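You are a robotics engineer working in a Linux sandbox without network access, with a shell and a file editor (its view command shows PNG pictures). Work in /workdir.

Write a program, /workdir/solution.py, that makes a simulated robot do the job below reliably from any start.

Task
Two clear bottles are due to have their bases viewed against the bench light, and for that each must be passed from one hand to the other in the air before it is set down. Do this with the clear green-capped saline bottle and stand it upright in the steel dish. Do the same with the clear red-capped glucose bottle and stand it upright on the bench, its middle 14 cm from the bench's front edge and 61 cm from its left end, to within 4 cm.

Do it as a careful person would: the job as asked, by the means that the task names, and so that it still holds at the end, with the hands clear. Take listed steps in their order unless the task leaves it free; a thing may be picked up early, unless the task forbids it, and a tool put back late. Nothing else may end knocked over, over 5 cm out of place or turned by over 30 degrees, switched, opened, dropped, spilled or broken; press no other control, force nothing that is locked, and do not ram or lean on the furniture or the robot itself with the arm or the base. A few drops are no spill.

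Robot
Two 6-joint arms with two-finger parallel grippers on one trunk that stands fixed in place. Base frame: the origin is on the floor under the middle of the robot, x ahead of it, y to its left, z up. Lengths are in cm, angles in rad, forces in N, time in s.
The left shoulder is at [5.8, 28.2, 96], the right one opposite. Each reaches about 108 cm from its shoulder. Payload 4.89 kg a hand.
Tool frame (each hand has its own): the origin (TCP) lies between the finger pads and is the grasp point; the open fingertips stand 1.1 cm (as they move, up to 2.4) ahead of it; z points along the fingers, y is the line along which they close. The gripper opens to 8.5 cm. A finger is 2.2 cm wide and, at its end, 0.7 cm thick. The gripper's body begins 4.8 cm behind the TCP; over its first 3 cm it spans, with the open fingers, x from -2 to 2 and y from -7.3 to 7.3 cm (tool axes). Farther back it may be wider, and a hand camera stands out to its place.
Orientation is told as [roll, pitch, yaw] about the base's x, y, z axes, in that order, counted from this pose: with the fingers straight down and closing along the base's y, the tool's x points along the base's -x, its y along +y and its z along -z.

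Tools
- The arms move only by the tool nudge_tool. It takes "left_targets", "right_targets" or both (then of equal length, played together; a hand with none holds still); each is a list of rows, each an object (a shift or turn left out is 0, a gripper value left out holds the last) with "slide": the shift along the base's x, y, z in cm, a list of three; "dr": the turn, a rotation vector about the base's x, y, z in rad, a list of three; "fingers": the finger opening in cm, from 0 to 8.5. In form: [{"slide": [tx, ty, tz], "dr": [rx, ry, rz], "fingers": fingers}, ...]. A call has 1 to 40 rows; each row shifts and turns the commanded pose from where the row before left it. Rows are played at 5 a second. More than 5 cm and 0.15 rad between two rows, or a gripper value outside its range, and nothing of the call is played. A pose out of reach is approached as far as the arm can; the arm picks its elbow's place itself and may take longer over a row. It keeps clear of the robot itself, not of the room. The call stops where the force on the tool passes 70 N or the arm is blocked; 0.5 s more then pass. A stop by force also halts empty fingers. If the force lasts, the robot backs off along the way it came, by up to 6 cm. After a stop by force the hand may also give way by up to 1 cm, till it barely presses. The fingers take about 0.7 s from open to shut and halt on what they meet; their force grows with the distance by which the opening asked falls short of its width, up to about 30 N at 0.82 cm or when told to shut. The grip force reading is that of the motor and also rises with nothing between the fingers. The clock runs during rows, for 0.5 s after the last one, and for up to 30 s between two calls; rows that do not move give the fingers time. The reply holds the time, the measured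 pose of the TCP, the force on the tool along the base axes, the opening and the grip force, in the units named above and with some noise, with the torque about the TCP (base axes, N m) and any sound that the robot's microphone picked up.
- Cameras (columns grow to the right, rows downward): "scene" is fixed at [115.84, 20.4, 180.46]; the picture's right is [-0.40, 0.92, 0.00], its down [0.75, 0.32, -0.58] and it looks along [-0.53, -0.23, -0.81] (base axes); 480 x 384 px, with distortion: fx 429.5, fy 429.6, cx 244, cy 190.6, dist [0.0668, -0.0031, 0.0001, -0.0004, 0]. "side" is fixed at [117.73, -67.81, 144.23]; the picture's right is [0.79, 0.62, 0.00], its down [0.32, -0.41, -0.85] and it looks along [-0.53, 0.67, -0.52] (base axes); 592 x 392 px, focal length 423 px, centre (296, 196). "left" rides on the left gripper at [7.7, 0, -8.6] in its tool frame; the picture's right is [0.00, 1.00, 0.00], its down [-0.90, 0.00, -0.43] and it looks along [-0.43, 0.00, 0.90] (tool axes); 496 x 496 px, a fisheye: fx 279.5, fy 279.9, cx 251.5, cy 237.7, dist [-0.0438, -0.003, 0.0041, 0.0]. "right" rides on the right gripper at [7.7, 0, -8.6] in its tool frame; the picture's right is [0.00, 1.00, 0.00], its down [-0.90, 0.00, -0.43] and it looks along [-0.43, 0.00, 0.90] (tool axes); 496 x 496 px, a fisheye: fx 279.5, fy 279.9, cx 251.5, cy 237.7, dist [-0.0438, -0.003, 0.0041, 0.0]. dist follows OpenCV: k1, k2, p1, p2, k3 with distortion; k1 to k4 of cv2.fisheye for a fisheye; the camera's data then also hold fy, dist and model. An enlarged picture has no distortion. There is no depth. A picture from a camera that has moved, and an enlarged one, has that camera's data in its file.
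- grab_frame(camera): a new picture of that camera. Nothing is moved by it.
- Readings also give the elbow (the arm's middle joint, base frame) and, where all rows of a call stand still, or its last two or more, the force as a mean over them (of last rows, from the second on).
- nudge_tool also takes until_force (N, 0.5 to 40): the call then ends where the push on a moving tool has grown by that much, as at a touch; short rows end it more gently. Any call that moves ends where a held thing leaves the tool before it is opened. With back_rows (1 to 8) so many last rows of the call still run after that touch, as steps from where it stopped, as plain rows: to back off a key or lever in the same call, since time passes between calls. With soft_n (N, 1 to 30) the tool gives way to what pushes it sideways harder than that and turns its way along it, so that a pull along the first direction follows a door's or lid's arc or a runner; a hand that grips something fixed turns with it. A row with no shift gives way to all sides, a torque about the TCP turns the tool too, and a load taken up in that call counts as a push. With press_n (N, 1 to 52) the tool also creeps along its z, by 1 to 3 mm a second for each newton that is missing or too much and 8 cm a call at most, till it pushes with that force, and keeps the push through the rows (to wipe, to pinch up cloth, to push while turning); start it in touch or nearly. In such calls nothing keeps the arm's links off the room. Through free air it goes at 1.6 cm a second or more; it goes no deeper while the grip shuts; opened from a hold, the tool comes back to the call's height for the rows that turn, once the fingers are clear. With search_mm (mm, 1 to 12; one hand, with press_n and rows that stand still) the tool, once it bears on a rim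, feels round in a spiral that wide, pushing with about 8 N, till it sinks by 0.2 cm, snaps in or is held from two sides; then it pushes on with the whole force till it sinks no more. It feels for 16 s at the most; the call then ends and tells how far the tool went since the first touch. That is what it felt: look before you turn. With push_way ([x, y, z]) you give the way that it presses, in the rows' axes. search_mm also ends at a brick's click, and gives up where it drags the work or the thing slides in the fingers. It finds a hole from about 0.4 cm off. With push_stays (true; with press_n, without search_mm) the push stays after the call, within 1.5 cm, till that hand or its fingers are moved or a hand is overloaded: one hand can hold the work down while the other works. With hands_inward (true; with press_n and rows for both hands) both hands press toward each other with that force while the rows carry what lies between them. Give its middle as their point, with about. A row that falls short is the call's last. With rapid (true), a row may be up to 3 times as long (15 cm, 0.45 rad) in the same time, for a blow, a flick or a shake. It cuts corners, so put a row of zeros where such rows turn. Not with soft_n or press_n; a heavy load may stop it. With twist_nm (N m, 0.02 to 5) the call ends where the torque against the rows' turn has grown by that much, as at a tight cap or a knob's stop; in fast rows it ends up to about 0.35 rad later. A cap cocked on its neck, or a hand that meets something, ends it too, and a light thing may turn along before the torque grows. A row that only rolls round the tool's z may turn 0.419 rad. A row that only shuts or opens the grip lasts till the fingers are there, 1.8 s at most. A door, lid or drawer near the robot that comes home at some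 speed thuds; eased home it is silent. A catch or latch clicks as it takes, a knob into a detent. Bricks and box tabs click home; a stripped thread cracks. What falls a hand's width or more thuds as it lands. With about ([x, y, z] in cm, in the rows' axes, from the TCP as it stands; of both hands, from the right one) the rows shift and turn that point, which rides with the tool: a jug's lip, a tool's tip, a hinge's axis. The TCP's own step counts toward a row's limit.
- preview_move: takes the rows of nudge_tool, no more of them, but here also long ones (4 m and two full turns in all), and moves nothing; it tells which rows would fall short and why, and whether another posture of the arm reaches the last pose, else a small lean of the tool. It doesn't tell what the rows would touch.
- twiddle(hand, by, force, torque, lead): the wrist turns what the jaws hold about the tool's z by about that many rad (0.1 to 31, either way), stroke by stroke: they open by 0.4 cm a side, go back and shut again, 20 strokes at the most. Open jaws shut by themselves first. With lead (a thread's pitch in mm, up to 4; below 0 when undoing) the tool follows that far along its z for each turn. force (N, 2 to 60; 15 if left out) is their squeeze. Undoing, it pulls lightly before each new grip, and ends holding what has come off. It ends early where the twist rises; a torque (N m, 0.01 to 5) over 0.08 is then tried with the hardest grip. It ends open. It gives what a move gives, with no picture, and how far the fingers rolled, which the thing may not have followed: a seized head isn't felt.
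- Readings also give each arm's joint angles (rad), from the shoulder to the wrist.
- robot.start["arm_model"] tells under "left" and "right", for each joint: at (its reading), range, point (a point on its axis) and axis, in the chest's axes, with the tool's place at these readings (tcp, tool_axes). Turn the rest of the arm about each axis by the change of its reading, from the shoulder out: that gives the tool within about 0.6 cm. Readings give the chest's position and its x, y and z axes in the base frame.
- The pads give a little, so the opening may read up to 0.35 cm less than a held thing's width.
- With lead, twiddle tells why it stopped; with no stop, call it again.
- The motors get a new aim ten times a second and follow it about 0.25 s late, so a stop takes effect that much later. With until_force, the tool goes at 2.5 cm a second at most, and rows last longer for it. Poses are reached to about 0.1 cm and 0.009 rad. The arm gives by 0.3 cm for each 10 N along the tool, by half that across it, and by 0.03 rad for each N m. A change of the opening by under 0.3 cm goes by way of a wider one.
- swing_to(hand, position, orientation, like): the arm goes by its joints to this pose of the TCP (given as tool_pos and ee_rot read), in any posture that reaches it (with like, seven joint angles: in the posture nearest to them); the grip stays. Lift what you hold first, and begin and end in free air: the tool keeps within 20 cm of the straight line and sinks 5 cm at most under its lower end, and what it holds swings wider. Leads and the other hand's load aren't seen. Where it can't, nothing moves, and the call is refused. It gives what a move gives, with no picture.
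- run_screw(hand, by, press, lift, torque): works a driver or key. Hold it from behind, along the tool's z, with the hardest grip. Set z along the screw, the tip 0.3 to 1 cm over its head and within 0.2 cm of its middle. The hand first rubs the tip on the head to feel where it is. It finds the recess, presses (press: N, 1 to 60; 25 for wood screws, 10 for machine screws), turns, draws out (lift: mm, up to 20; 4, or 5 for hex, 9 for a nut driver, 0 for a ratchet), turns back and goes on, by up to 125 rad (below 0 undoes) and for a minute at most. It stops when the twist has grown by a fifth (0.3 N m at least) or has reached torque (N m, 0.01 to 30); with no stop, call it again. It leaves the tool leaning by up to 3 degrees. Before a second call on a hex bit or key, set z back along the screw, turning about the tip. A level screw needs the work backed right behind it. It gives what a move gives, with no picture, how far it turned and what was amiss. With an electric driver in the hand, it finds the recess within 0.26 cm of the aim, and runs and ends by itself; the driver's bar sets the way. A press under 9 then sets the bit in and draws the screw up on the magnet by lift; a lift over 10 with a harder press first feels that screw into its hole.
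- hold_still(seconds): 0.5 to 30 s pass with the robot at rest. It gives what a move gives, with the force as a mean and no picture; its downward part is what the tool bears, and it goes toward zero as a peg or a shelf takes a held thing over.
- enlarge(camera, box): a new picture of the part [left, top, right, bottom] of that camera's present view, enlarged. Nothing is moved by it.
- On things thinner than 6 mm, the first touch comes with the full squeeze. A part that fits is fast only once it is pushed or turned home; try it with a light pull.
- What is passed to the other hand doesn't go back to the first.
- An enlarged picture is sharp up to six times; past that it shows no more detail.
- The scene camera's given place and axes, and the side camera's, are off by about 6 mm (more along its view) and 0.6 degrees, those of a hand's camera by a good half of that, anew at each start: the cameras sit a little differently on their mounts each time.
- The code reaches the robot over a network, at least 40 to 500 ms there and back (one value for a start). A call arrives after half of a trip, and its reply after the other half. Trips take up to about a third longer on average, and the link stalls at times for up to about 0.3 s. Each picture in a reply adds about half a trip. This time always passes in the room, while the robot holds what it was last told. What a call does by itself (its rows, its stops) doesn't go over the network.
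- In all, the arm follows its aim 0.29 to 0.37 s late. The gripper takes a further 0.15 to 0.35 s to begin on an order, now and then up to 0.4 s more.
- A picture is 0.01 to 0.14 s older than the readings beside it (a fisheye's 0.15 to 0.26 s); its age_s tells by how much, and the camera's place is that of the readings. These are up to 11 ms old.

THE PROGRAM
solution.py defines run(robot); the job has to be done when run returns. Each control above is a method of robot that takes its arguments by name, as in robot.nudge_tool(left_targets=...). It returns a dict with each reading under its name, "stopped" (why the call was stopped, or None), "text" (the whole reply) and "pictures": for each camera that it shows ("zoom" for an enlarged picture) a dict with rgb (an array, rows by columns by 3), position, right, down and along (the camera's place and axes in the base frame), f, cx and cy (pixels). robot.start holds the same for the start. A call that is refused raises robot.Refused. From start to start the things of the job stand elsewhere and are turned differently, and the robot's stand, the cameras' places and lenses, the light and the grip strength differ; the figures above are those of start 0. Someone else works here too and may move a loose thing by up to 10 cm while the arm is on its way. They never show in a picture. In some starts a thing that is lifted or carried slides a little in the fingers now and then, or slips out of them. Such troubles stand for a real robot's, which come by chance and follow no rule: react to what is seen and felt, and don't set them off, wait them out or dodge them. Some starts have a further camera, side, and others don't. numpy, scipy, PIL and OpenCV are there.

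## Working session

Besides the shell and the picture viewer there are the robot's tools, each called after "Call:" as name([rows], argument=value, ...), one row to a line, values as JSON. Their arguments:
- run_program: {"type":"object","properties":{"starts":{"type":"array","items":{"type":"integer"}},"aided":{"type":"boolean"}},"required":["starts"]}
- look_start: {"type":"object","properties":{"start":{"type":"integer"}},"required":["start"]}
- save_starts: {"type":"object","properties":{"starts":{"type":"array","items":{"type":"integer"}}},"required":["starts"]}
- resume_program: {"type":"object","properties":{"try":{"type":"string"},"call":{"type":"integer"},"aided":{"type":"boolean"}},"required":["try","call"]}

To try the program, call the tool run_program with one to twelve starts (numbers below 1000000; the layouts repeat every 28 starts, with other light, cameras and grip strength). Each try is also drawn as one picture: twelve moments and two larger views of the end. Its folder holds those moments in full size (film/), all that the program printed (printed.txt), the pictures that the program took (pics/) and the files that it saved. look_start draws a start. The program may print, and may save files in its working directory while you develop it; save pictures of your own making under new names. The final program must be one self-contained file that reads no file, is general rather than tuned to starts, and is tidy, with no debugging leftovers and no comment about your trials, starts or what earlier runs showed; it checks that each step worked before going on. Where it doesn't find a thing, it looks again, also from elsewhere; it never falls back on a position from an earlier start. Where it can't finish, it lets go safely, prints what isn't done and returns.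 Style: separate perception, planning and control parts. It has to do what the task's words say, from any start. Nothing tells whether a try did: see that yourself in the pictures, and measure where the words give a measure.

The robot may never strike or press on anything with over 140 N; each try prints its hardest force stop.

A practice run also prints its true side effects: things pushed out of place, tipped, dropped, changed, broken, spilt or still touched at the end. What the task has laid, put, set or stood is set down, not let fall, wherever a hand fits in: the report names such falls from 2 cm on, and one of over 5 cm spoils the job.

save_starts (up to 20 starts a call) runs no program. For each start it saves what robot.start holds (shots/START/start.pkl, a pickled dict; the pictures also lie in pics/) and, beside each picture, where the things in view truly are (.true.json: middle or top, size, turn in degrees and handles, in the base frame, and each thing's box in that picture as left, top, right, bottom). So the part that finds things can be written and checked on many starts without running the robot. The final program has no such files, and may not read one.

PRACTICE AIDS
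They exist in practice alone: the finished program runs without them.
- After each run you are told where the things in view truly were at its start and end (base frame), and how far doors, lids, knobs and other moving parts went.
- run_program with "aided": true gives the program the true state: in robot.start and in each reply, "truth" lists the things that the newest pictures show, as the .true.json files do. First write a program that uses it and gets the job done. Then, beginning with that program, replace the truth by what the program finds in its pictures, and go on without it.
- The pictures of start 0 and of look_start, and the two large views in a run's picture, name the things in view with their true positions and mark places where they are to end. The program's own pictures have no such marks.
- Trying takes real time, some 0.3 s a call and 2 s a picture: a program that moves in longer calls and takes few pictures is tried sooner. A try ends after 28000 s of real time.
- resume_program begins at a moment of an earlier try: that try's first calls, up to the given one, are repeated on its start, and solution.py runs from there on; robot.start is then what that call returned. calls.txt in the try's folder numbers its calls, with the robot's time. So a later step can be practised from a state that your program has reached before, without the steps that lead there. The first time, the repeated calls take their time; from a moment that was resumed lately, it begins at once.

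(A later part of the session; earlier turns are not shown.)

```bash
cd /workdir && ls && wc -l src/*.py && cat build.sh && cat src/p0_head.py src/p1a_caps.py
```

```text
build.sh
dev
pics
runs
shots
solution.py
src
start0
  179 src/p0_head.py
  168 src/p1a_caps.py
   79 src/p1b_dish.py
   57 src/p1c_bench.py
  215 src/p2_plan.py
  133 src/p3_control.py
  332 src/p4_job.py
 1163 total
#!/bin/sh
cd /workdir; cat src/p*.py > solution.py
[ "$1" = dev ] && cat dev/harness.py >> solution.py
python3 -c "import solution" && wc -l solution.py
"""Pass two clear bottles from hand to hand in the air and stand each at its place.

Both hands work nearly level. The giver takes a bottle by its body, the other hand takes it over
by the cap and sets it down. Lengths are in cm and forces in N, in the robot's base frame.

Parts: geometry, perception, planning, control, and the job itself.
"""
import itertools
from contextlib import contextmanager
from dataclasses import dataclass

import cv2
import numpy as np
from scipy import ndimage
from scipy.optimize import least_squares
from scipy.spatial.transform import Rotation

# The job
FROM_FRONT_EDGE = 14.0
FROM_LEFT_END = 61.0
PLACE_TOLERANCE = 4.0

# The things
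BOTTLE_HEIGHT = 16.0
BOTTLE_RADIUS = 3.4
CAP_RADIUS = 1.9
CAP_MIDDLE = 15.0                   # above the bottle's base
CAP_PROFILE = ((1.75, 0.98), (1.87, 0.85), (1.87, -0.6), (1.75, -0.95))     # radius, height over its middle
DISH_SIZE = (26.0, 15.0)
DISH_RIM, DISH_FLOOR = 2.0, 0.4     # above the bench
DISH_WALL = 1.3                     # from the rim to the flat floor
DISH_RINGS = (                      # inset from the rim, height, and weight: edges count for, plain steel against
    (-0.25, 1.65, 0.33), (0.25, 2.05, 0.33), (1.15, 0.5, 0.33), (2.7, 0.4, -0.5), (-1.6, 2.6, -0.3))

# The robot
HANDS = ("left", "right")
SIDE = {"left": 1.0, "right": -1.0}
OTHER = {"left": "right", "right": "left"}
FULLY_OPEN = 8.5
UP = np.array([0.0, 0.0, 1.0])
FINGERS_DOWN = np.diag([-1.0, 1.0, -1.0])
rad = np.radians


class Trouble(Exception):
    """A step didn't work out, or no safe way was found for it."""


# ======================================================================================
# Geometry
# ======================================================================================

def unit(v):
    return v / np.linalg.norm(v, axis=-1, keepdims=True)


def level(heading):
    """Level unit vectors with these headings."""
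    return np.stack([np.cos(heading), np.sin(heading), np.zeros_like(heading)], axis=-1)


def heading_to(start, end):
    return float(np.arctan2(end[1] - start[1], end[0] - start[0]))


def flat_distance(a, b):
    return np.linalg.norm(np.asarray(a)[..., :2] - np.asarray(b)[..., :2], axis=-1)


def turn(rotation_vector):
    return Rotation.from_rotvec(rotation_vector).as_matrix()


def turn_between(start, end):
    """The rotation vector that takes one set of axes to another."""
    return Rotation.from_matrix(end @ start.T).as_rotvec()


def waypoint(at, heading, dip):
    """A hand's pose as five numbers: its TCP, the heading of its fingers, and their dip below level."""
    return np.array([*at, heading, dip], float)


def tool_axes(waypoints):
    """The tool's axes (as columns) at waypoints. Its camera is on top and its fingers close level."""
    ahead, dip = level(waypoints[..., 3]), waypoints[..., 4:]
    z = np.cos(dip) * ahead - np.sin(dip) * UP
    y = np.cross(ahead, UP)
    return np.stack([np.cross(y, z), y, z], axis=-1)


def shifted(waypoints, back=0.0, up=0.0):
    """Waypoints drawn back against their headings, and raised."""
    moved = np.array(waypoints, float)
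    moved[..., :3] += up * UP - back * level(moved[..., 3])
    return moved


@dataclass
class Pose:
    """The measured place of a TCP and its tool's axes (as columns)."""
    at: np.ndarray
    axes: np.ndarray

    def waypoint(self):
        ahead = np.cross(UP, self.axes[:, 1])
        heading = np.arctan2(ahead[1], ahead[0])
        heading += 2 * np.pi * (heading < rad(-150))
        return waypoint(self.at, heading, np.arctan2(-self.axes[2, 2], self.axes[:, 2] @ ahead))

    def to_base(self, points):
        return self.at + np.asarray(points) @ self.axes.T

    def to_tool(self, points):
        return (np.asarray(points) - self.at) @ self.axes


class View:
    """A picture with its camera; offset is the error of the camera's mount, in its own axes."""

    def __init__(self, picture, offset=(0.0, 0.0, 0.0)):
        self.rgb = np.asarray(picture["rgb"])
        self.axes = np.array([picture["right"], picture["down"], picture["along"]], float)
        self.position = np.array(picture["position"], float) + np.asarray(offset) @ self.axes
        self.focal = np.array([picture["f"], picture.get("fy", picture["f"])], float)
        self.centre = np.array([picture["cx"], picture["cy"]], float)
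        self.fisheye = picture.get("model") == "fisheye"
        self.dist = np.array(picture.get("dist", np.zeros(5)), float)

    def project(self, points):
        """Pixels of points; those behind the camera land outside the picture."""
        v = (np.asarray(points, float) - self.position) @ self.axes.T
        k = self.dist
        if self.fisheye:
            r = np.hypot(v[..., 0], v[..., 1]) + 1e-9
            t = np.minimum(np.arctan2(r, v[..., 2]), 1.5)
            s = t * t
            u = v[..., :2] * (t * (1 + s * (k[0] + s * (k[1] + s * (k[2] + s * k[3])))) / r)[..., None]
        else:
            u = v[..., :2] / np.maximum(v[..., 2:], 1e-3)
            u *= np.minimum(1.0, 1.3 / (np.linalg.norm(u, axis=-1, keepdims=True) + 1e-9))
            x, y = u[..., 0], u[..., 1]
            s = x * x + y * y
            gain = 1 + s * (k[0] + s * (k[1] + s * k[4]))
            u = np.stack([x * gain + 2 * k[2] * x * y + k[3] * (s + 2 * x * x),
                          y * gain + 2 * k[3] * x * y + k[2] * (s + 2 * y * y)], -1)
        return u * self.focal + self.centre

    def rays(self, pixels):
        """Unit directions of pixels (n by 2)."""
        matrix = np.array([[self.focal[0], 0, self.centre[0]], [0, self.focal[1], self.centre[1]], [0, 0, 1]])
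        undistort = cv2.fisheye.undistortPoints if self.fisheye else cv2.undistortPoints
        flat = undistort(np.asarray(pixels, float).reshape(-1, 1, 2), matrix, self.dist).reshape(-1, 2)
        return unit(np.column_stack([flat, np.ones(len(flat))]) @ self.axes)

    def shows(self, points, margin=3):
        """Which points fall inside the picture (and inside a fisheye's image circle)."""
        pixels = self.project(points)
        size = np.array(self.rgb.shape[1::-1])
        inside = np.all((pixels >= margin) & (pixels <= size - 1 - margin), axis=-1)
        if self.fisheye:
            inside &= np.linalg.norm(pixels - size / 2, axis=-1) < 0.555 * size[0] - margin
        return inside

    def sample(self, image, points):
        """The values of an image of this view at a 2D array of points."""
        pixels = self.project(points).astype(np.float32)
        return cv2.remap(image, pixels[..., 0], pixels[..., 1], cv2.INTER_LINEAR, borderMode=cv2.BORDER_REPLICATE)

    def log_brightness(self):
        return np.log(self.rgb.astype(np.float32).mean(axis=2) + 8.0)


def level_grid(x_range, y_range, z, step):
    """Points of a level plane; rows run along x and columns along y."""
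    x, y = np.meshgrid(np.arange(*x_range, step), np.arange(*y_range, step), indexing="ij")
    return np.stack([x, y, np.full_like(x, z)], -1)



# ======================================================================================
# Perception
# ======================================================================================

GATE = 4.0                          # standard deviations within which two sightings are of one thing


def pad_outline(opening):
    """Pairs of points in the tool frame, just inside and just outside the dark rubber pads."""
    half, tip, gap, rubber = 1.1, 1.1, 0.07, 0.15
    inside, outside = [], []
    for side in (-1.0, 1.0):
        face = side * opening / 2
        for start, end, outward in (
                ((-half, face, -2.0), (-half, face, 0.8), (-1.0, 0.0, 0.0)),
                ((-0.8, face, tip), (0.8, face, tip), (0.0, 0.0, 1.6)),
                ((half, face + side * rubber, -2.3), (half, face + side * rubber, 0.8), (0.0, side, 0.0))):
            edge = np.linspace(start, end, 12)
            inside.append(edge - gap * np.array(outward))
            outside.append(edge + gap * np.array(outward))
    return np.vstack(inside), np.vstack(outside)


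def mount_offset(shots):
    """How far a hand's camera sits off its nominal place, from (picture, pose) pairs of the open hand."""
    picture, pose = shots[0]
    view = View(picture)
    brightness = np.mean([View(p).log_brightness() for p, _ in shots], axis=0)
    inside, outside = (pose.to_base(points) for points in pad_outline(FULLY_OPEN))

    def contrast(offsets, image):
        shifts = (np.atleast_2d(offsets) @ view.axes)[:, None]
        step = view.sample(image, outside - shifts) - view.sample(image, inside - shifts)
        return np.tanh(step / 0.8).mean(axis=1)

    best = np.zeros(3)
    for reach, step, blur in ((1.2, 0.1, 1.5), (0.16, 0.02, 0.5)):
        axis = np.arange(-reach, reach + step / 2, step)
        offsets = best + np.array(list(itertools.product(axis, axis, 1.8 * axis)))
        best = offsets[np.argmax(contrast(offsets, cv2.GaussianBlur(brightness, (0, 0), blur)))]
    return best


def colour_strength(rgb, colour):
    """Near 1 on a cap of this colour, near 0 on steel, wood and floor."""
    r, g, b = cv2.GaussianBlur(rgb.astype(np.float32), (0, 0), 0.6).transpose(2, 0, 1)
    if colour == "green":
        return (g - np.maximum(r, b)) / (g + 10.0) / 0.35
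    return (r - g - np.maximum(1.5 * (g - b), 2.5 * (b - g))) / (r + 10.0) / 0.45


def coloured_outlines(view, colour):
    """Outlines, to a fraction of a pixel, of the patches of one colour, without their thin offshoots."""
    strength = colour_strength(view.rgb, colour)
    labels, _ = ndimage.label(ndimage.binary_opening(strength > 0.5, np.ones((3, 3))))
    outlines = []
    for label, box in enumerate(ndimage.find_objects(labels), start=1):
        top, left = max(box[0].start - 4, 0), max(box[1].start - 4, 0)
        window = np.s_[top:box[0].stop + 4, left:box[1].stop + 4]
        patch = labels[window] == label
        if patch.sum() < 30:
            continue
        zoom = int(np.clip(240 / max(patch.shape), 1, 4))
        near = np.where(ndimage.binary_dilation(patch, iterations=2), strength[window], 0.0)
        fine = cv2.resize(near, None, fx=zoom, fy=zoom, interpolation=cv2.INTER_LINEAR)
        mask = ndimage.binary_fill_holes(fine > 0.5 * np.median(strength[window][patch]))
        depth = ndimage.distance_transform_edt(np.pad(mask, 1))[1:-1, 1:-1]
        cores, count = ndimage.label(depth > 0.55 * depth.max())
        for core in range(1, count + 1):
            body = mask & (ndimage.distance_transform_edt(cores != core) < 0.8 * depth.max())
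            contours, _ = cv2.findContours(body.astype(np.uint8), cv2.RETR_EXTERNAL, cv2.CHAIN_APPROX_NONE)
            outline = max(contours, key=len)[:, 0]
            outlines.append((outline[::max(1, len(outline) // 60)] + 0.5) / zoom - 0.5 + (left, top))
    return outlines


@dataclass
class Sighting:
    """A place and the inverse of its covariance."""
    at: np.ndarray
    weight: np.ndarray

    @staticmethod
    def near(at, sigma):
        """A guess that is good to sigma along x, y and z."""
        return Sighting(np.asarray(at, float), np.diag(1.0 / np.broadcast_to(sigma, 3) ** 2))

    def gap(self, other):
        """By how many standard deviations two sightings differ."""
        d = self.at - other.at
        return float(np.sqrt(d @ np.linalg.solve(np.linalg.inv(self.weight) + np.linalg.inv(other.weight), d)))

    def merged(self, other):
        weight = self.weight + other.weight
        return Sighting(np.linalg.solve(weight, self.weight @ self.at + other.weight @ other.at), weight)


def cap_surface(axis):
    """Points on the rims of a cap, from its middle, by rim; the last rim is the ring below it."""
    across = unit(np.cross(axis, np.eye(3)[np.argmin(np.abs(axis))]))
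    angles = np.linspace(0, 2 * np.pi, 40, endpoint=False)
    ring = np.outer(np.cos(angles), across) + np.outer(np.sin(angles), np.cross(axis, across))
    return np.array([radius * ring + height * axis for radius, height in CAP_PROFILE])


def fit_cap(view, outline, axis):
    """The cap whose silhouette fits an outline, and how far the two overlap (0 to 1)."""
    rays = view.rays(outline)
    along = unit(rays.mean(axis=0))
    first = unit(np.cross(along, view.axes[1]))
    angles = np.linspace(0, 2 * np.pi, 48, endpoint=False)
    sides = np.outer(np.cos(angles), first) + np.outer(np.sin(angles), np.cross(along, first))
    surface = cap_surface(axis)

    def extents(directions):
        return (directions / (directions @ along)[..., None]) @ sides.T

    seen = extents(rays)
    size = np.median(seen.max(axis=0))

    def misfit(middle):
        """How far each outline point lies off the silhouette, with or without the ring."""
        rims = extents(surface + middle).max(axis=1)
        beyond = (seen - rims.max(axis=0)).max(axis=1)
        within = (seen - rims[:-1].max(axis=0)).max(axis=1)
        return (0.9 * np.maximum(beyond, 0) + 0.9 * np.minimum(within, 0) + 0.1 * beyond) / size

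    pixel = 1.0 / view.focal[0] / size
    noise = max(0.025, 0.4 * pixel)
    middle = along * CAP_RADIUS / size
    for scale in (4 * noise, noise):
        middle = least_squares(misfit, middle, loss="cauchy", f_scale=scale, max_nfev=25).x

    patch = outline.astype(np.float32)
    silhouette = cv2.convexHull(view.project(view.position + middle + surface.reshape(-1, 3)).astype(np.float32))
    shared = min(cv2.intersectConvexConvex(cv2.convexHull(patch), silhouette)[0], cv2.contourArea(patch))
    overlap = shared / (cv2.contourArea(patch) + cv2.contourArea(silhouette) - shared + 1e-6)

    distance = np.linalg.norm(middle)
    across_error = 0.1 + 0.004 * distance if view.fisheye else 0.6 + 0.008 * distance
    along_error = across_error + distance * (0.015 + 0.5 * pixel)
    lengthwise = np.outer(middle, middle) / distance ** 2
    weight = lengthwise / along_error ** 2 + (np.eye(3) - lengthwise) / across_error ** 2
    return Sighting(view.position + middle, weight), overlap


def cap_sightings(view, colour, axis=UP):
    """Everything in a picture that looks like a cap of this colour."""
    fits = (fit_cap(view, outline, axis) for outline in coloured_outlines(view, colour))
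    return [sighting for sighting, overlap in fits if overlap > 0.7]


def locate_cap(views, colour, guess):
    """The cap near a guess on which the views agree best, and the sightings of it by camera; or None."""
    seen = {camera: [s for s in cap_sightings(view, colour) if s.gap(guess) < GATE] for camera, view in views.items()}
    best, best_score = None, -np.inf
    for first, sightings in seen.items():
        for seed in sightings:
            cap, used, score = guess.merged(seed), {first: seed}, GATE - seed.gap(guess)
            for camera in [c for c in seen if c != first and seen[c]]:
                nearest = min(seen[camera], key=cap.gap)
                if cap.gap(nearest) < GATE:
                    score += GATE - cap.gap(nearest)
                    cap, used[camera] = cap.merged(nearest), nearest
            if score > best_score:
                best, best_score = (cap.at, used), score
    return best
```

```bash
cd /workdir && cat src/p2_plan.py src/p3_control.py
```

```text
# ======================================================================================
# Planning
# ======================================================================================

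@dataclass(frozen=True)
class Grip:
    """A way to hold a bottle: the TCP's height over its base, the dip, and the opening before and in the hold."""
    height: float
    dip: float
    opening: float
    width: float

    def at(self, foot, heading):
        return waypoint(foot + self.height * UP, heading, self.dip)


BY_BODY = Grip(height=6.9, dip=rad(8), opening=FULLY_OPEN, width=6.7)
BY_CAP = Grip(height=14.9, dip=rad(15), opening=6.2, width=3.7)

PASS_HEIGHT = 7.0                   # of the bottle's base over the bench
CARRY_HEIGHT = 4.5
PASS_ANGLE = rad(108)               # between the two hands' headings
FAR_LOOK, NEAR_LOOK, BACK_OFF = 16.0, 8.5, 12.0     # distances from a bottle
LEAST_MARGIN, EASY_MARGIN = 0.3, 4.0

HOME = {"left": waypoint((52, 42, 112), rad(-25), rad(25)), "right": waypoint((52, -28, 112), 0.0, rad(25))}
POSTURE = {"left": (0.0, -0.11, 0.0, 1.87, -0.09, -1.5, 0.08), "right": (0.3, -0.11, 0.0, 1.87, -0.09, -1.86, 0.08)}

# Poses from which a hand's camera looks down on the bench's left end, and further ones over the bench.
CORNER_LOOKOUTS = [waypoint((x, y, 120), rad(90), rad(65)) for x, y in ((70, 88), (74, 82), (63, 96), (77, 74), (66, 66))]
LOOKOUTS = [(hand, waypoint(at, rad(heading), rad(35))) for hand, at, heading in (
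    ("right", (56, -12, 122), 20), ("left", (56, 18, 122), -20), ("right", (56, -28, 117), -25), ("left", (58, 46, 122), 10))]
BEFORE_SWING = {"left": waypoint((54, 46, 120), rad(180), rad(90)), "right": waypoint((46, -14, 118), rad(180), rad(90))}

# Balls (x, y, z, radius) that fill the open hand, in its tool frame, and a bottle, from its foot.
HAND_BALLS = np.array(
    [(x, side * y, z, r) for side in (-1, 1) for x, y, z, r in (
        (0, 4.7, 0.3, 1.3), (0, 5.2, -2.0, 1.6), (0, 5.5, -4.5, 2.0), (0, 4.7, -7.5, 2.4), (-3.4, 1.2, -9.9, 2.3))]
    + [(0, 0, -11, 4.2), (0, 0, -15, 4.2), (0, 0, -19, 4.5), (8, 0, -9.7, 2.8), (0, 0, -24.2, 5.8)])
BOTTLE_BALLS = np.array([(0, 0, z, r) for z, r in ((3, 3.6), (6, 3.6), (9, 3.6), (12, 3.0), (14.6, 2.3))])

# Boxes to stay out of, as low and high corners in the bench's measures (from front, from left, above).
BENCH_TOP = ((0, 0, -100), (100, 200, 0))
EQUIPMENT = ((27, 0, 0), (100, 200, 20))
CONTROL_PANEL = ((-10, 153, 33), (100, 200, 100))
FREE_STRIP = (7.0, 20.0)            # from the front edge: where a bottle may be carried or passed


def bottle_balls(foot):
    return BOTTLE_BALLS + np.append(foot, 0.0)


def box_distance(points, low, high):
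    beyond = np.maximum(np.array(low) - points, points - np.array(high))
    return np.linalg.norm(np.maximum(beyond, 0), axis=-1) + np.minimum(beyond.max(axis=-1), 0)


def risk(margins):
    """A cost, in cm of detour, for passing so near to things or to the arm's limits."""
    return np.maximum(EASY_MARGIN - margins, 0) ** 2 + 1000.0 * (margins < LEAST_MARGIN)


class Arm:
    """The kinematics of one arm in its working posture, for many poses at once."""

    def __init__(self, start, hand):
        model, chest, chest_axes = start["arm_model"][hand], start["chest position"], np.array(start["chest axes"])
        self.zero, self.range = np.array(model["at"]), np.array(model["range"])
        self.points = np.array(model["point"]) @ chest_axes + chest
        self.directions = np.array(model["axis"]) @ chest_axes
        self.tcp = np.array(model["tcp"]) @ chest_axes + chest
        self.tool = (np.array(model["tool_axes"]) @ chest_axes).T
        self.moving = self.range[:, 1] > self.range[:, 0]
        self.posture = np.array(POSTURE[hand])

    def forward(self, joints):
        """The TCP, the tool's axes, and each joint's point and direction."""
        rotation, shift = np.tile(np.eye(3), (len(joints), 1, 1)), np.zeros((len(joints), 3))
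        points, directions = [], []
        for point, direction, angles in zip(self.points, self.directions, (joints - self.zero).T):
            points.append(rotation @ point + shift)
            directions.append(rotation @ direction)
            rotation = rotation @ turn(np.outer(angles, direction))
            shift = points[-1] - rotation @ point
        return rotation @ self.tcp + shift, rotation @ self.tool, np.stack(points, 1), np.stack(directions, 1)

    def solve(self, waypoints):
        """Joint angles for waypoints, and the margin of reach at each (below 0: out of reach)."""
        axes, lever = tool_axes(waypoints), 20.0
        joints = np.tile(self.posture, (len(waypoints), 1))
        for _ in range(12):
            tcp, tool, points, directions = self.forward(joints)
            error = np.hstack([waypoints[:, :3] - tcp, lever / 2 * np.cross(tool, axes, axis=1).sum(axis=2)])
            rates = np.concatenate([np.cross(directions, tcp[:, None] - points), lever * directions], axis=2)
            step = (rates @ np.linalg.solve(rates.transpose(0, 2, 1) @ rates + 0.5 * np.eye(6), error[..., None]))[..., 0]
            step /= np.maximum(1.0, np.abs(step).max(axis=1, keepdims=True) / 0.5)
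            joints = np.clip(joints + step, *self.range.T)
        miss = np.linalg.norm(error, axis=1)
        to_limit = np.minimum(joints - self.range[:, 0], self.range[:, 1] - joints)[:, self.moving].min(axis=1)
        return joints, np.where(miss > 0.2, -miss, 10.0 * to_limit)

    def balls(self, joints):
        """Balls (n by m by 4) that fill the forearm, the wrist and the hand."""
        tcp, tool, points, _ = self.forward(joints)
        elbow, wrist, knuckle = points[:, 3], points[:, 4], points[:, 5]
        links = np.concatenate([np.linspace(elbow, wrist, 7, axis=1), np.linspace(wrist, knuckle, 3, axis=1)], axis=1)
        centres = np.concatenate([links, tcp[:, None] + HAND_BALLS[:, :3] @ tool.transpose(0, 2, 1)], axis=1)
        radii = np.concatenate([np.full(links.shape[1], 6.0), HAND_BALLS[:, 3]])
        return np.concatenate([centres, np.broadcast_to(radii[:, None], (*centres.shape[:2], 1))], axis=2)


@dataclass
class Space:
    """What one arm has to keep clear of: the bench, the dish, and balls for bottles and the other arm."""
    arm: Arm
    bench: Bench
    dish: Dish
    obstacles: np.ndarray

    def clearance(self, balls, boxes):
        measures = self.bench.measure(balls[..., :3])
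        gaps = [box_distance(measures, *box) for box in boxes]
        gaps += [np.linalg.norm(balls[..., :3] - ball[:3], axis=-1) - ball[3] for ball in self.obstacles]
        return (np.min(gaps, axis=0) - balls[..., 3]).min(axis=-1)

    def margins(self, waypoints, grip=None):
        """The least of clearance and reach at each waypoint, also for a bottle held with this grip."""
        flat = waypoints.reshape(-1, 5)
        joints, reach = self.arm.solve(flat)
        balls = self.arm.balls(joints)
        least = [reach, self.clearance(balls, (EQUIPMENT, CONTROL_PANEL)),
                 2.0 + (box_distance(self.bench.measure(balls[..., :3]), *BENCH_TOP) - balls[..., 3]).min(axis=1)]
        if self.dish:
            least.append(1.0 + (self.dish.distance(balls[..., :3]) - balls[..., 3]).min(axis=1))
        if grip:
            feet = np.pad(flat[:, :3] - grip.height * UP, ((0, 0), (0, 1)))
            least.append(self.clearance(feet[:, None] + BOTTLE_BALLS, (EQUIPMENT,)))
        return np.min(least, axis=0).reshape(waypoints.shape[:-1])

    def risk_along(self, starts, ends, grip=None, samples=5):
        """The worst risk on straight ways, their starts left out."""
        ways = np.linspace(*np.broadcast_arrays(starts, ends), samples + 1)[1:]
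        return risk(self.margins(ways, grip)).max(axis=0)

    def risk_behind(self, holds, back, up=0.0):
        """The worst risk at holds and on the straight ways in to them."""
        ways = np.linspace(holds, shifted(holds, back, up), int(back / 4.0) + 1)
        return risk(self.margins(ways)).max(axis=0)


def cheapest(costs, what):
    index = np.unravel_index(np.argmin(costs), np.shape(costs))
    if costs[index] >= 1000.0:
        raise Trouble(f"there is no safe way to {what}")
    return index if len(index) > 1 else index[0]


def plan_route(space, start, end, grip=None):
    """Waypoints to the end: straight, or by one detour. A held bottle stays low and over the free strip."""
    samples = int(np.clip(np.linalg.norm(end[:3] - start[:3]) / 3.0 + 5.0 * abs(end[3] - start[3]), 3, 16))
    straight = space.risk_along(start, end, grip, samples)
    if straight <= risk(space.margins(np.array([start, end]), grip)).max() + 1.0 < 1000.0:
        return [end]
    middle = space.bench.measure((start[:3] + end[:3]) / 2)
    fronts, rises = (np.linspace(*FREE_STRIP, 4), (0.0,)) if grip else ((-18.0, -10.0, 0.0, 8.0), (0.0, 10.0, 20.0))
    vias = np.array([waypoint(space.bench.point(front, middle[1] + aside, middle[2] + rise), heading, end[4])
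                     for front, aside, rise in itertools.product(fronts, (-12.0, 0.0, 12.0), rises)
                     for heading in (start[3], (start[3] + end[3]) / 2, end[3])])
    detours = (np.linalg.norm(vias[:, :3] - start[:3], axis=1) + np.linalg.norm(vias[:, :3] - end[:3], axis=1)
               - np.linalg.norm(end[:3] - start[:3]))
    risks = np.maximum(space.risk_along(start, vias, grip, samples), space.risk_along(vias, end, grip, samples))
    best = cheapest(np.append(0.1 * detours + 0.5 + risks, straight), "move the hand there")
    return [end] if best == len(vias) else [vias[best], end]


def plan_heading(space, foot, grip):
    """The best heading for a hand to go in to a bottle at this foot, and to draw back from it."""
    outward = heading_to(space.arm.points[0], foot)
    turns = rad(np.arange(-50.0, 50.1, 5.0))
    holds = np.array([grip.at(foot, outward + by) for by in turns])
    costs = (space.risk_behind(holds, FAR_LOOK + 1.0, 4.0) + risk(space.margins(shifted(holds, up=PASS_HEIGHT)))
             + 2.0 * np.abs(turns))
    return outward + turns[cheapest(costs, "reach the bottle's place")]


def plan_pass(giving, taking, hold, goal):
    """Where the giver, now at hold, offers the bottle, and the heading on which the taker comes in."""
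    bench, here = giving.bench, giving.bench.measure(hold[:3])
    feet = np.array([bench.point(front, here[1] + aside, PASS_HEIGHT) for front, aside in itertools.product(
        np.append(np.linspace(*FREE_STRIP, 4), np.clip(here[0], *FREE_STRIP)), np.arange(-20.0, 20.1, 4.0))])
    side = np.sign(giving.arm.points[0, 1])
    headings = -side * rad(np.arange(24.0, 84.1, 10.0))
    offers = np.array([[BY_BODY.at(foot, heading) for heading in headings] for foot in feet])
    takes = np.array([[BY_CAP.at(foot, heading + side * PASS_ANGLE) for heading in headings] for foot in feet])
    costs = (giving.risk_along(hold, offers, BY_BODY, 4) + giving.risk_behind(offers, BACK_OFF)
             + taking.risk_behind(takes, NEAR_LOOK + 2.0) + 1.5 * np.abs(headings + side * PASS_ANGLE / 2))
    over_dish = np.maximum(BOTTLE_RADIUS + 3.0 - giving.dish.distance(feet - PASS_HEIGHT * UP), 0)
    costs += (0.3 * flat_distance(feet, hold) + 0.1 * flat_distance(feet, goal) + 2.0 * over_dish)[:, None]
    best = cheapest(costs, "pass the bottle")
    return offers[best], takes[best][3]


def plan_rest(space, hold, grip):
    """The nearest foot on the bare bench, or well inside the dish, at which a held bottle can be stood."""
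    here = space.bench.measure(hold[:3])
    below = space.bench.point(here[0], here[1])
    if here[0] > BOTTLE_RADIUS and (space.dish.distance(below) > BOTTLE_RADIUS or space.dish.room_around(below) > 0):
        return below
    feet = np.array([space.bench.point(front, here[1] + aside) for front, aside in itertools.product(
        np.linspace(*FREE_STRIP, 5), np.arange(-30.0, 30.1, 3.0))])
    costs = (risk(space.margins(np.array([grip.at(foot + UP, hold[3]) for foot in feet]), grip))
             + risk(space.dish.distance(feet) - BOTTLE_RADIUS - 1.0) + 0.3 * flat_distance(feet, below))
    return feet[cheapest(costs, "put the bottle aside")]


# ======================================================================================
# Control
# ======================================================================================

BRISK, CARRYING, GENTLE = (4.5, 0.13), (2.0, 0.08), (1.5, 0.08)     # most cm and rad in a row
MOST_ROWS = 40


class Hands:
    """Moves the two hands, checks that they arrive, and keeps the latest readings."""

    def __init__(self, robot):
        self.robot, self.readings = robot, robot.start
        self.shut = dict.fromkeys(HANDS, False)

    def pose(self, hand):
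        axes = Rotation.from_euler("xyz", self.readings[f"{hand}_ee_rot"]).as_matrix() @ FINGERS_DOWN
        return Pose(np.array(self.readings[f"{hand}_tool_pos"], float), axes)

    def where(self, hand):
        return self.pose(hand).waypoint()

    def joints(self, hand):
        return np.array(self.readings[f"{hand}_joint angles"], float)

    def opening(self, hand):
        return self.readings[f"{hand}_gripper_width"]

    def holds(self, hand):
        return self.shut[hand] and self.opening(hand) > 1.5

    def is_at(self, hand, point):
        error = self.where(hand) - point
        return np.linalg.norm(error[:3]) < 1.0 and np.linalg.norm(error[3:]) < 0.08

    def _call(self, control, **arguments):
        """Runs a control and tells why it was stopped, if it was."""
        try:
            self.readings = control(**arguments)
        except self.robot.Refused as refusal:
            raise Trouble(f"a move was refused ({refusal})") from refusal
        return self.readings["stopped"]

    def _play(self, hand, rows, **options):
        for first in range(0, len(rows), MOST_ROWS):
            part = {f"{hand}_targets": rows[first:first + MOST_ROWS]}
            stopped = self._call(self.robot.nudge_tool, **part, **options)
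            if stopped:
                return stopped
        return None

    def _rows(self, hand, end, pace, eased):
        """Rows for a straight way to a waypoint."""
        start = self.where(hand)
        steps = max(np.linalg.norm(end[:3] - start[:3]) / pace[0], np.linalg.norm(end[3:] - start[3:]) / pace[1])
        shares = np.linspace(0.0, 1.0, int(steps * (1.5 if eased else 1.0)) + 3)
        points = start + np.outer(shares ** 2 * (3 - 2 * shares) if eased else shares, end - start)
        axes = tool_axes(points)
        axes[0] = self.pose(hand).axes
        return [{"slide": (points[k + 1, :3] - points[k, :3]).tolist(), "dr": turn_between(axes[k], axes[k + 1]).tolist()}
                for k in range(len(points) - 1)]

    def _check_arrival(self, hand, end, stopped):
        if stopped or not self.is_at(hand, end):
            raise Trouble(f"the {hand} hand did not get there ({stopped or 'it fell short'})")

    def move(self, hand, route, pace=BRISK):
        for end in route:
            self._check_arrival(hand, end, self._play(hand, self._rows(hand, end, pace, eased=True)))

    def feel(self, hand, end, step, force=5.0):
        """Goes slowly toward a waypoint; tells whether the hand touched something on the way."""
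        stopped = self._play(hand, self._rows(hand, end, (step, 0.05), eased=False), until_force=force)
        if stopped and "force" in stopped:
            return True
        self._check_arrival(hand, end, stopped)
        return False

    def swing(self, hand, end, posture):
        """Goes by the joints to a waypoint, into the given posture of the arm."""
        orientation = Rotation.from_matrix(tool_axes(end) @ FINGERS_DOWN).as_euler("xyz")
        self._check_arrival(hand, end, self._call(self.robot.swing_to, hand=hand, position=end[:3].tolist(),
                                                  orientation=orientation.tolist(), like=list(posture)))

    def open(self, hand, opening=FULLY_OPEN):
        self.shut[hand] = False
        for _ in range(3):
            self._play(hand, [{"fingers": opening}] * 3)
            if abs(self.opening(hand) - opening) < 0.3:
                return
        raise Trouble(f"the {hand} hand did not open")

    def close(self, hand):
        self.shut[hand] = True
        self._play(hand, [{"fingers": 0.0}] * 3)


class Cameras:
    """Takes pictures, corrected for how each camera sits on its mount."""

    def __init__(self, robot, hands):
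        self.robot, self.hands = robot, hands
        self.names = list(robot.start["pictures"])
        self.fixed = [name for name in self.names if name not in HANDS]
        self.offsets = {name: np.zeros(3) for name in self.names}
        self.open_shots = {hand: [(robot.start["pictures"][hand], hands.pose(hand))] for hand in HANDS}
        for hand in HANDS:
            self.offsets[hand] = mount_offset(self.open_shots[hand])

    def _picture(self, name):
        return self.robot.grab_frame(camera=name)["pictures"][name]

    def look(self, names=None):
        return {name: View(self._picture(name), self.offsets[name]) for name in names or self.names}

    def refine_mount(self, hand):
        """Adds a picture of the open hand against another background."""
        self.open_shots[hand].append((self._picture(hand), self.hands.pose(hand)))
        self.offsets[hand] = mount_offset(self.open_shots[hand])

    def align_fixed(self, views, caps):
        """Shifts the fixed cameras so that they see these caps where the hands' cameras do."""
        for name in self.fixed:
            shifts = []
            for cap, sightings in caps:
                if name in sightings and set(sightings) & set(HANDS):
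                    ray = unit(sightings[name].at - views[name].position)
                    miss = cap - sightings[name].at
                    shifts.append(miss - (miss @ ray) * ray)
            if shifts:
                self.offsets[name] = self.offsets[name] + views[name].axes @ np.mean(shifts, axis=0)
```

```bash
cd /workdir && cat src/p4_job.py
```

```text
# ======================================================================================
# The job
# ======================================================================================

ATTEMPTS = 20                       # for each bottle
MOST_SLIDE = {BY_BODY: 2.3, BY_CAP: 1.6}


@contextmanager
def if_possible(what):
    """For a step of tidying up: its trouble is told, and the next step still gets its turn."""
    try:
        yield
    except Trouble as trouble:
        print(f"Could not {what}: {trouble}.")


@dataclass
class Bottle:
    """A bottle and how far its part of the job has come. The taker is the hand on the side of its place."""
    name: str
    colour: str
    taker: str
    into_dish: bool
    foot: np.ndarray = None
    passed: bool = False
    placed: bool = False

    @property
    def giver(self):
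        return OTHER[self.taker]


class Job:
    def __init__(self, robot):
        self.hands = Hands(robot)
        self.cameras = Cameras(robot, self.hands)
        self.arms = {hand: Arm(robot.start, hand) for hand in HANDS}
        self.bottles = [Bottle("saline bottle", "green", taker="right", into_dish=True),
                        Bottle("glucose bottle", "red", taker="left", into_dish=False)]
        self.bench = self.dish = None

    # ---- Finding things ----------------------------------------------------------------

    def survey(self):
        """Measures the bench, brings both arms into their working posture, and finds the things."""
        self.hands.move("right", [BEFORE_SWING["right"]])
        self.hands.swing("right", HOME["right"], POSTURE["right"])
        self.bench = self.find_bench()
        self.hands.move("left", [BEFORE_SWING["left"]])
        self.hands.swing("left", HOME["left"], POSTURE["left"])
        if self.bench is None:
            raise Trouble("the bench's front left corner was not found")
        for hand in HANDS:
            self.cameras.refine_mount(hand)

        def both_caps(views):
            caps = [locate_cap(views, bottle.colour, self.standing_cap(5.0)) for bottle in self.bottles]
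            return (views, caps) if all(caps) and np.ptp([cap[2] for cap, _ in caps]) < 2.0 else None

        views, caps = self.search(both_caps, "a bottle")
        self.cameras.align_fixed(views, caps)
        for bottle, (cap, _) in zip(self.bottles, caps):
            bottle.foot = cap - CAP_MIDDLE * UP
        self.bench.height = np.mean([bottle.foot[2] for bottle in self.bottles])
        self.find_dish()

    def find_bench(self):
        """Looks down on the bench's left end from one place after another."""
        for lookout in CORNER_LOOKOUTS:
            self.hands.move("left", [lookout])
            bench = locate_bench(self.cameras.look(["left"])["left"])
            if bench:
                return bench
        return None

    def search(self, find, what):
        """What find makes of all cameras' views; while that is nothing, the hands look from elsewhere."""
        found = find(self.cameras.look())
        for hand, lookout in LOOKOUTS:
            if found is None:
                self.travel(hand, lookout)
                found = find(self.cameras.look())
                self.travel(hand, HOME[hand])
        if found is None:
            raise Trouble(f"{what} was not found")
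        return found

    def standing_cap(self, height_error=0.4):
        """A guess at the cap of a bottle that stands somewhere on the front of the bench."""
        return Sighting.near(self.bench.point(14.0, 90.0, CAP_MIDDLE), (8.0, 25.0, height_error))

    def find_bottle(self, bottle):
        cap, _ = self.search(lambda views: locate_cap(views, bottle.colour, self.standing_cap()),
                             f"the {bottle.name}, standing upright,")
        bottle.foot = cap - CAP_MIDDLE * UP

    def find_dish(self):
        middle = self.bench.point(16.0, 122.0, DISH_FLOOR)
        self.dish = self.search(lambda views: locate_dish(views, middle, (18.0, 34.0), 0.4), "the steel dish")

    def dish_has_moved(self, cameras=None):
        """Looks at the dish once more, and takes note if it is elsewhere now."""
        views = self.cameras.look(cameras)
        dish = locate_dish(views, self.dish.at, (13.0, 13.0), 0.3)
        if dish is None or dish_support(views, dish) < 1.2 * dish_support(views, self.dish):
            return False
        self.dish = dish
        return True

    def cap_near(self, bottle, foot, error, cameras):
        """The cap of a bottle whose foot is thought to be here; all cameras look if these don't see it."""
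        guess = Sighting.near(foot + CAP_MIDDLE * UP, error)
        found = (locate_cap(self.cameras.look(cameras), bottle.colour, guess)
                 or locate_cap(self.cameras.look(), bottle.colour, guess))
        if found is None:
            raise Trouble(f"the {bottle.name} is not where it was")
        return found[0]

    def check_hold(self, bottle, hand, grip, cameras=None):
        """Makes sure by the opening and by sight that a hand holds the bottle well, and notes its foot."""
        if abs(self.hands.opening(hand) - grip.width) > 0.3:
            raise Trouble(f"the {bottle.name} slipped in or out of the {hand} hand")
        expected = self.hands.pose(hand).at - grip.height * UP
        bottle.foot = self.cap_near(bottle, expected, (1.0, 1.0, 1.2), cameras or [hand]) - CAP_MIDDLE * UP
        if np.linalg.norm(bottle.foot - expected) > MOST_SLIDE[grip]:
            raise Trouble(f"the {bottle.name} slid too far in the {hand} hand")

    def goal(self, bottle):
        if bottle.into_dish:
            return np.append(self.dish.at[:2], self.bench.height + DISH_FLOOR)
        return self.bench.point(FROM_FRONT_EDGE, FROM_LEFT_END)

    def is_in_place(self, bottle):
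        self.find_bottle(bottle)
        if bottle.into_dish:
            self.dish_has_moved()
            return self.dish.room_around(bottle.foot) > -0.5
        return flat_distance(bottle.foot, self.goal(bottle)) < PLACE_TOLERANCE / 2

    # ---- Moving ------------------------------------------------------------------------

    def space(self, hand, but=None, other_arm=True):
        """What a hand has to keep clear of, but for one bottle."""
        balls = [bottle_balls(b.foot) for b in self.bottles if b is not but and b.foot is not None]
        if other_arm:
            balls.append(self.arms[OTHER[hand]].balls(self.hands.joints(OTHER[hand])[None])[0])
        return Space(self.arms[hand], self.bench, self.dish, np.vstack([np.empty((0, 4)), *balls]))

    def travel(self, hand, end):
        self.hands.move(hand, plan_route(self.space(hand), self.hands.where(hand), end))

    def carry(self, bottle, hand, grip, route):
        """Moves a held bottle. A bottle held by its body can sink into the fingers unnoticed: it goes in short legs."""
        for end in route:
            start = self.hands.where(hand)
            legs = 1 + int(flat_distance(start, end) / 5.0) * (grip is BY_BODY)
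            for point in np.linspace(start, end, legs + 1)[1:]:
                self.hands.move(hand, [point], CARRYING)
                self.check_hold(bottle, hand, grip)

    def draw_back(self, hand):
        """Takes an open hand away from the bottle between its fingers."""
        here = self.hands.where(hand)
        self.hands.move(hand, [shifted(here, BACK_OFF, BACK_OFF * np.tan(here[4]))], CARRYING)

    def go_home(self, hand):
        """Rises over the bottles' tops and goes back to the waiting pose."""
        if not self.hands.is_at(hand, HOME[hand]):
            here = self.hands.where(hand)
            rise = self.bench.height + BOTTLE_HEIGHT + 5.0 - here[2]
            if rise > 1.0:
                self.hands.move(hand, [shifted(here, up=rise)])
            self.travel(hand, HOME[hand])
        if self.hands.opening(hand) < FULLY_OPEN - 0.3:
            self.hands.open(hand)

    # ---- The steps ---------------------------------------------------------------------

    def pick(self, bottle, hand, grip, lift):
        """Goes in to a standing bottle, looking at each stop, and lifts it."""
        heading = plan_heading(self.space(hand, but=bottle), bottle.foot, grip)
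        planned_for = bottle.foot
        self.travel(hand, shifted(grip.at(bottle.foot, heading), FAR_LOOK, 4.0))
        for back, up, error, most in ((NEAR_LOOK, 2.0, 4.0, 3.0), (0.0, 0.0, 2.0, 2.0)):
            bottle.foot = self.cap_near(bottle, bottle.foot, (error, error, 0.6), [hand]) - CAP_MIDDLE * UP
            if flat_distance(bottle.foot, planned_for) > most:
                raise Trouble(f"the {bottle.name} has been moved")
            planned_for = bottle.foot
            self.hands.move(hand, [shifted(grip.at(bottle.foot, heading), back, up)], GENTLE if up == 0.0 else CARRYING)
        self.grasp(bottle, hand, grip)
        if self.dish.distance(bottle.foot) > 0.0:
            self.bench.height = bottle.foot[2]
        self.carry(bottle, hand, grip, [shifted(self.hands.where(hand), up=lift)])

    def grasp(self, bottle, hand, grip):
        """Shuts a hand that is seen to have the bottle between its fingers."""
        bottle.foot = self.cap_near(bottle, bottle.foot, (1.0, 1.0, 1.0), [hand]) - CAP_MIDDLE * UP
        hold = grip.at(bottle.foot, self.hands.where(hand)[3])
        miss = np.linalg.norm(hold[:3] - self.hands.pose(hand).at)
        if miss > 1.6:
            raise Trouble(f"the {bottle.name} is not between the fingers of the {hand} hand")
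        if miss > 0.45:
            self.hands.move(hand, [hold], GENTLE)
        self.hands.close(hand)
        self.check_hold(bottle, hand, grip)

    def hand_over(self, bottle):
        """The giver holds the bottle out in the air; the taker gets it by the cap; the giver lets go."""
        giver, taker = bottle.giver, bottle.taker
        offer, heading = plan_pass(self.space(giver, bottle, other_arm=False), self.space(taker, bottle, other_arm=False),
                                   self.hands.where(giver), self.goal(bottle))
        self.carry(bottle, giver, BY_BODY, [shifted(offer, up=self.hands.pose(giver).at[2] - bottle.foot[2] - BY_BODY.height)])
        self.hands.open(taker, BY_CAP.opening)
        self.travel(taker, shifted(BY_CAP.at(bottle.foot, heading), NEAR_LOOK + 1.0))
        self.check_hold(bottle, giver, BY_BODY, HANDS)
        if self.hands.feel(taker, BY_CAP.at(bottle.foot, heading), step=0.5, force=6.0):
            raise Trouble(f"the {taker} hand touched something on its way to the cap")
        self.grasp(bottle, taker, BY_CAP)
        self.hands.open(giver)
        self.check_hold(bottle, taker, BY_CAP)
        bottle.passed = True
        self.draw_back(giver)
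        self.go_home(giver)
        self.check_hold(bottle, taker, BY_CAP)

    def set_down(self, bottle):
        """Carries the bottle over its place and lowers it until it is felt to stand."""
        hand, watchers = bottle.taker, self.cameras.fixed + [bottle.giver]
        came_from = self.hands.where(hand)
        if bottle.into_dish:
            self.dish_has_moved(watchers)
        for _ in range(3):
            goal, space = self.goal(bottle), self.space(hand, but=bottle)
            in_hand = self.hands.pose(hand).to_tool(bottle.foot + BY_CAP.height * UP)
            over = BY_CAP.at(goal + CARRY_HEIGHT * UP, plan_heading(space, goal, BY_CAP))
            over[:3] -= tool_axes(over) @ in_hand
            self.carry(bottle, hand, BY_CAP, plan_route(space, self.hands.where(hand), over, BY_CAP))
            if not (bottle.into_dish and self.dish_has_moved(watchers)):
                break
        touched = self.hands.feel(hand, shifted(self.hands.where(hand), up=goal[2] - bottle.foot[2] - 1.2), step=0.3)
        self.check_hold(bottle, hand, BY_CAP)
        if not touched or bottle.foot[2] > goal[2] + 0.7:
            self.carry(bottle, hand, BY_CAP, [over, *plan_route(space, over, came_from, BY_CAP)])
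            raise Trouble(f"the {bottle.name} did not come to stand at the height of its place")
        self.hands.open(hand, BY_CAP.opening)
        self.draw_back(hand)
        self.go_home(hand)

    def put_aside(self, bottle, hand):
        """Stands whatever a hand still holds on the nearest flat spot."""
        here = self.hands.where(hand)
        grip = BY_BODY if self.hands.opening(hand) > BY_BODY.width - 0.3 else BY_CAP
        foot = plan_rest(self.space(hand, but=bottle), here, grip)
        if flat_distance(foot, here) > 0.5:
            over = grip.at(foot + CARRY_HEIGHT * UP, here[3])
            self.hands.move(hand, [shifted(here, up=over[2] - here[2]), waypoint(over[:3], *here[3:])], CARRYING)
        here = self.hands.where(hand)
        self.hands.feel(hand, shifted(here, up=foot[2] + grip.height - 2.0 - here[2]), step=0.3)

    def clear_hands(self, bottle):
        """After a trouble: leaves the bottle standing, and both hands open at their waiting poses."""
        order = [bottle.taker, bottle.giver]
        if self.hands.holds(bottle.taker) and not self.hands.holds(bottle.giver):
            order.reverse()
        for hand in order:
            if self.hands.holds(hand) and not self.hands.holds(OTHER[hand]):
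                with if_possible(f"put the {bottle.name} down"):
                    self.put_aside(bottle, hand)
            with if_possible(f"free the {hand} hand"):
                if self.hands.holds(hand):
                    self.hands.open(hand, FULLY_OPEN if hand == bottle.giver else BY_CAP.opening)
                elif self.hands.shut[hand]:
                    self.hands.move(hand, [shifted(self.hands.where(hand), up=6.0)], CARRYING)
                if self.bench.measure(self.hands.pose(hand).at)[0] > -4.0:
                    self.draw_back(hand)
            bottle.foot = None
            with if_possible(f"take the {hand} hand home"):
                self.go_home(hand)

    def deliver(self, bottle):
        """Passes and places one bottle. Once passed, it stays with the taker, also when it has to be picked up again."""
        for _ in range(ATTEMPTS):
            for each in self.bottles:
                self.find_bottle(each)
            try:
                if bottle.passed:
                    self.pick(bottle, bottle.taker, BY_CAP, CARRY_HEIGHT)
                else:
                    self.pick(bottle, bottle.giver, BY_BODY, PASS_HEIGHT)
                    self.hand_over(bottle)
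                self.set_down(bottle)
            except Trouble as trouble:
                print(f"Starting over with the {bottle.name}: {trouble}.")
                self.clear_hands(bottle)
                self.dish_has_moved()
                continue
            bottle.placed = self.is_in_place(bottle)
            if bottle.placed:
                return
        raise Trouble(f"the {bottle.name} did not get to its place in {ATTEMPTS} attempts")

    def do(self):
        self.survey()
        for _ in range(3):
            for bottle in self.bottles:
                if not bottle.placed:
                    self.deliver(bottle)
            for bottle in self.bottles:
                bottle.placed = self.is_in_place(bottle)
            if all(bottle.placed for bottle in self.bottles):
                return

    def report(self):
        for bottle in self.bottles:
            place = "in the steel dish" if bottle.into_dish else "at its place on the bench"
            if bottle.placed:
                print(f"Done: the {bottle.name} was passed from hand to hand and stands {place}.")
            else:
                print(f"Not done: the {bottle.name} {'was' if bottle.passed else 'was not'} passed, "
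                      f"and does not stand {place}.")


def run(robot):
    job = Job(robot)
    try:
        job.do()
    except Trouble as trouble:
        print(f"Stopped: {trouble}.")
    job.report()
```

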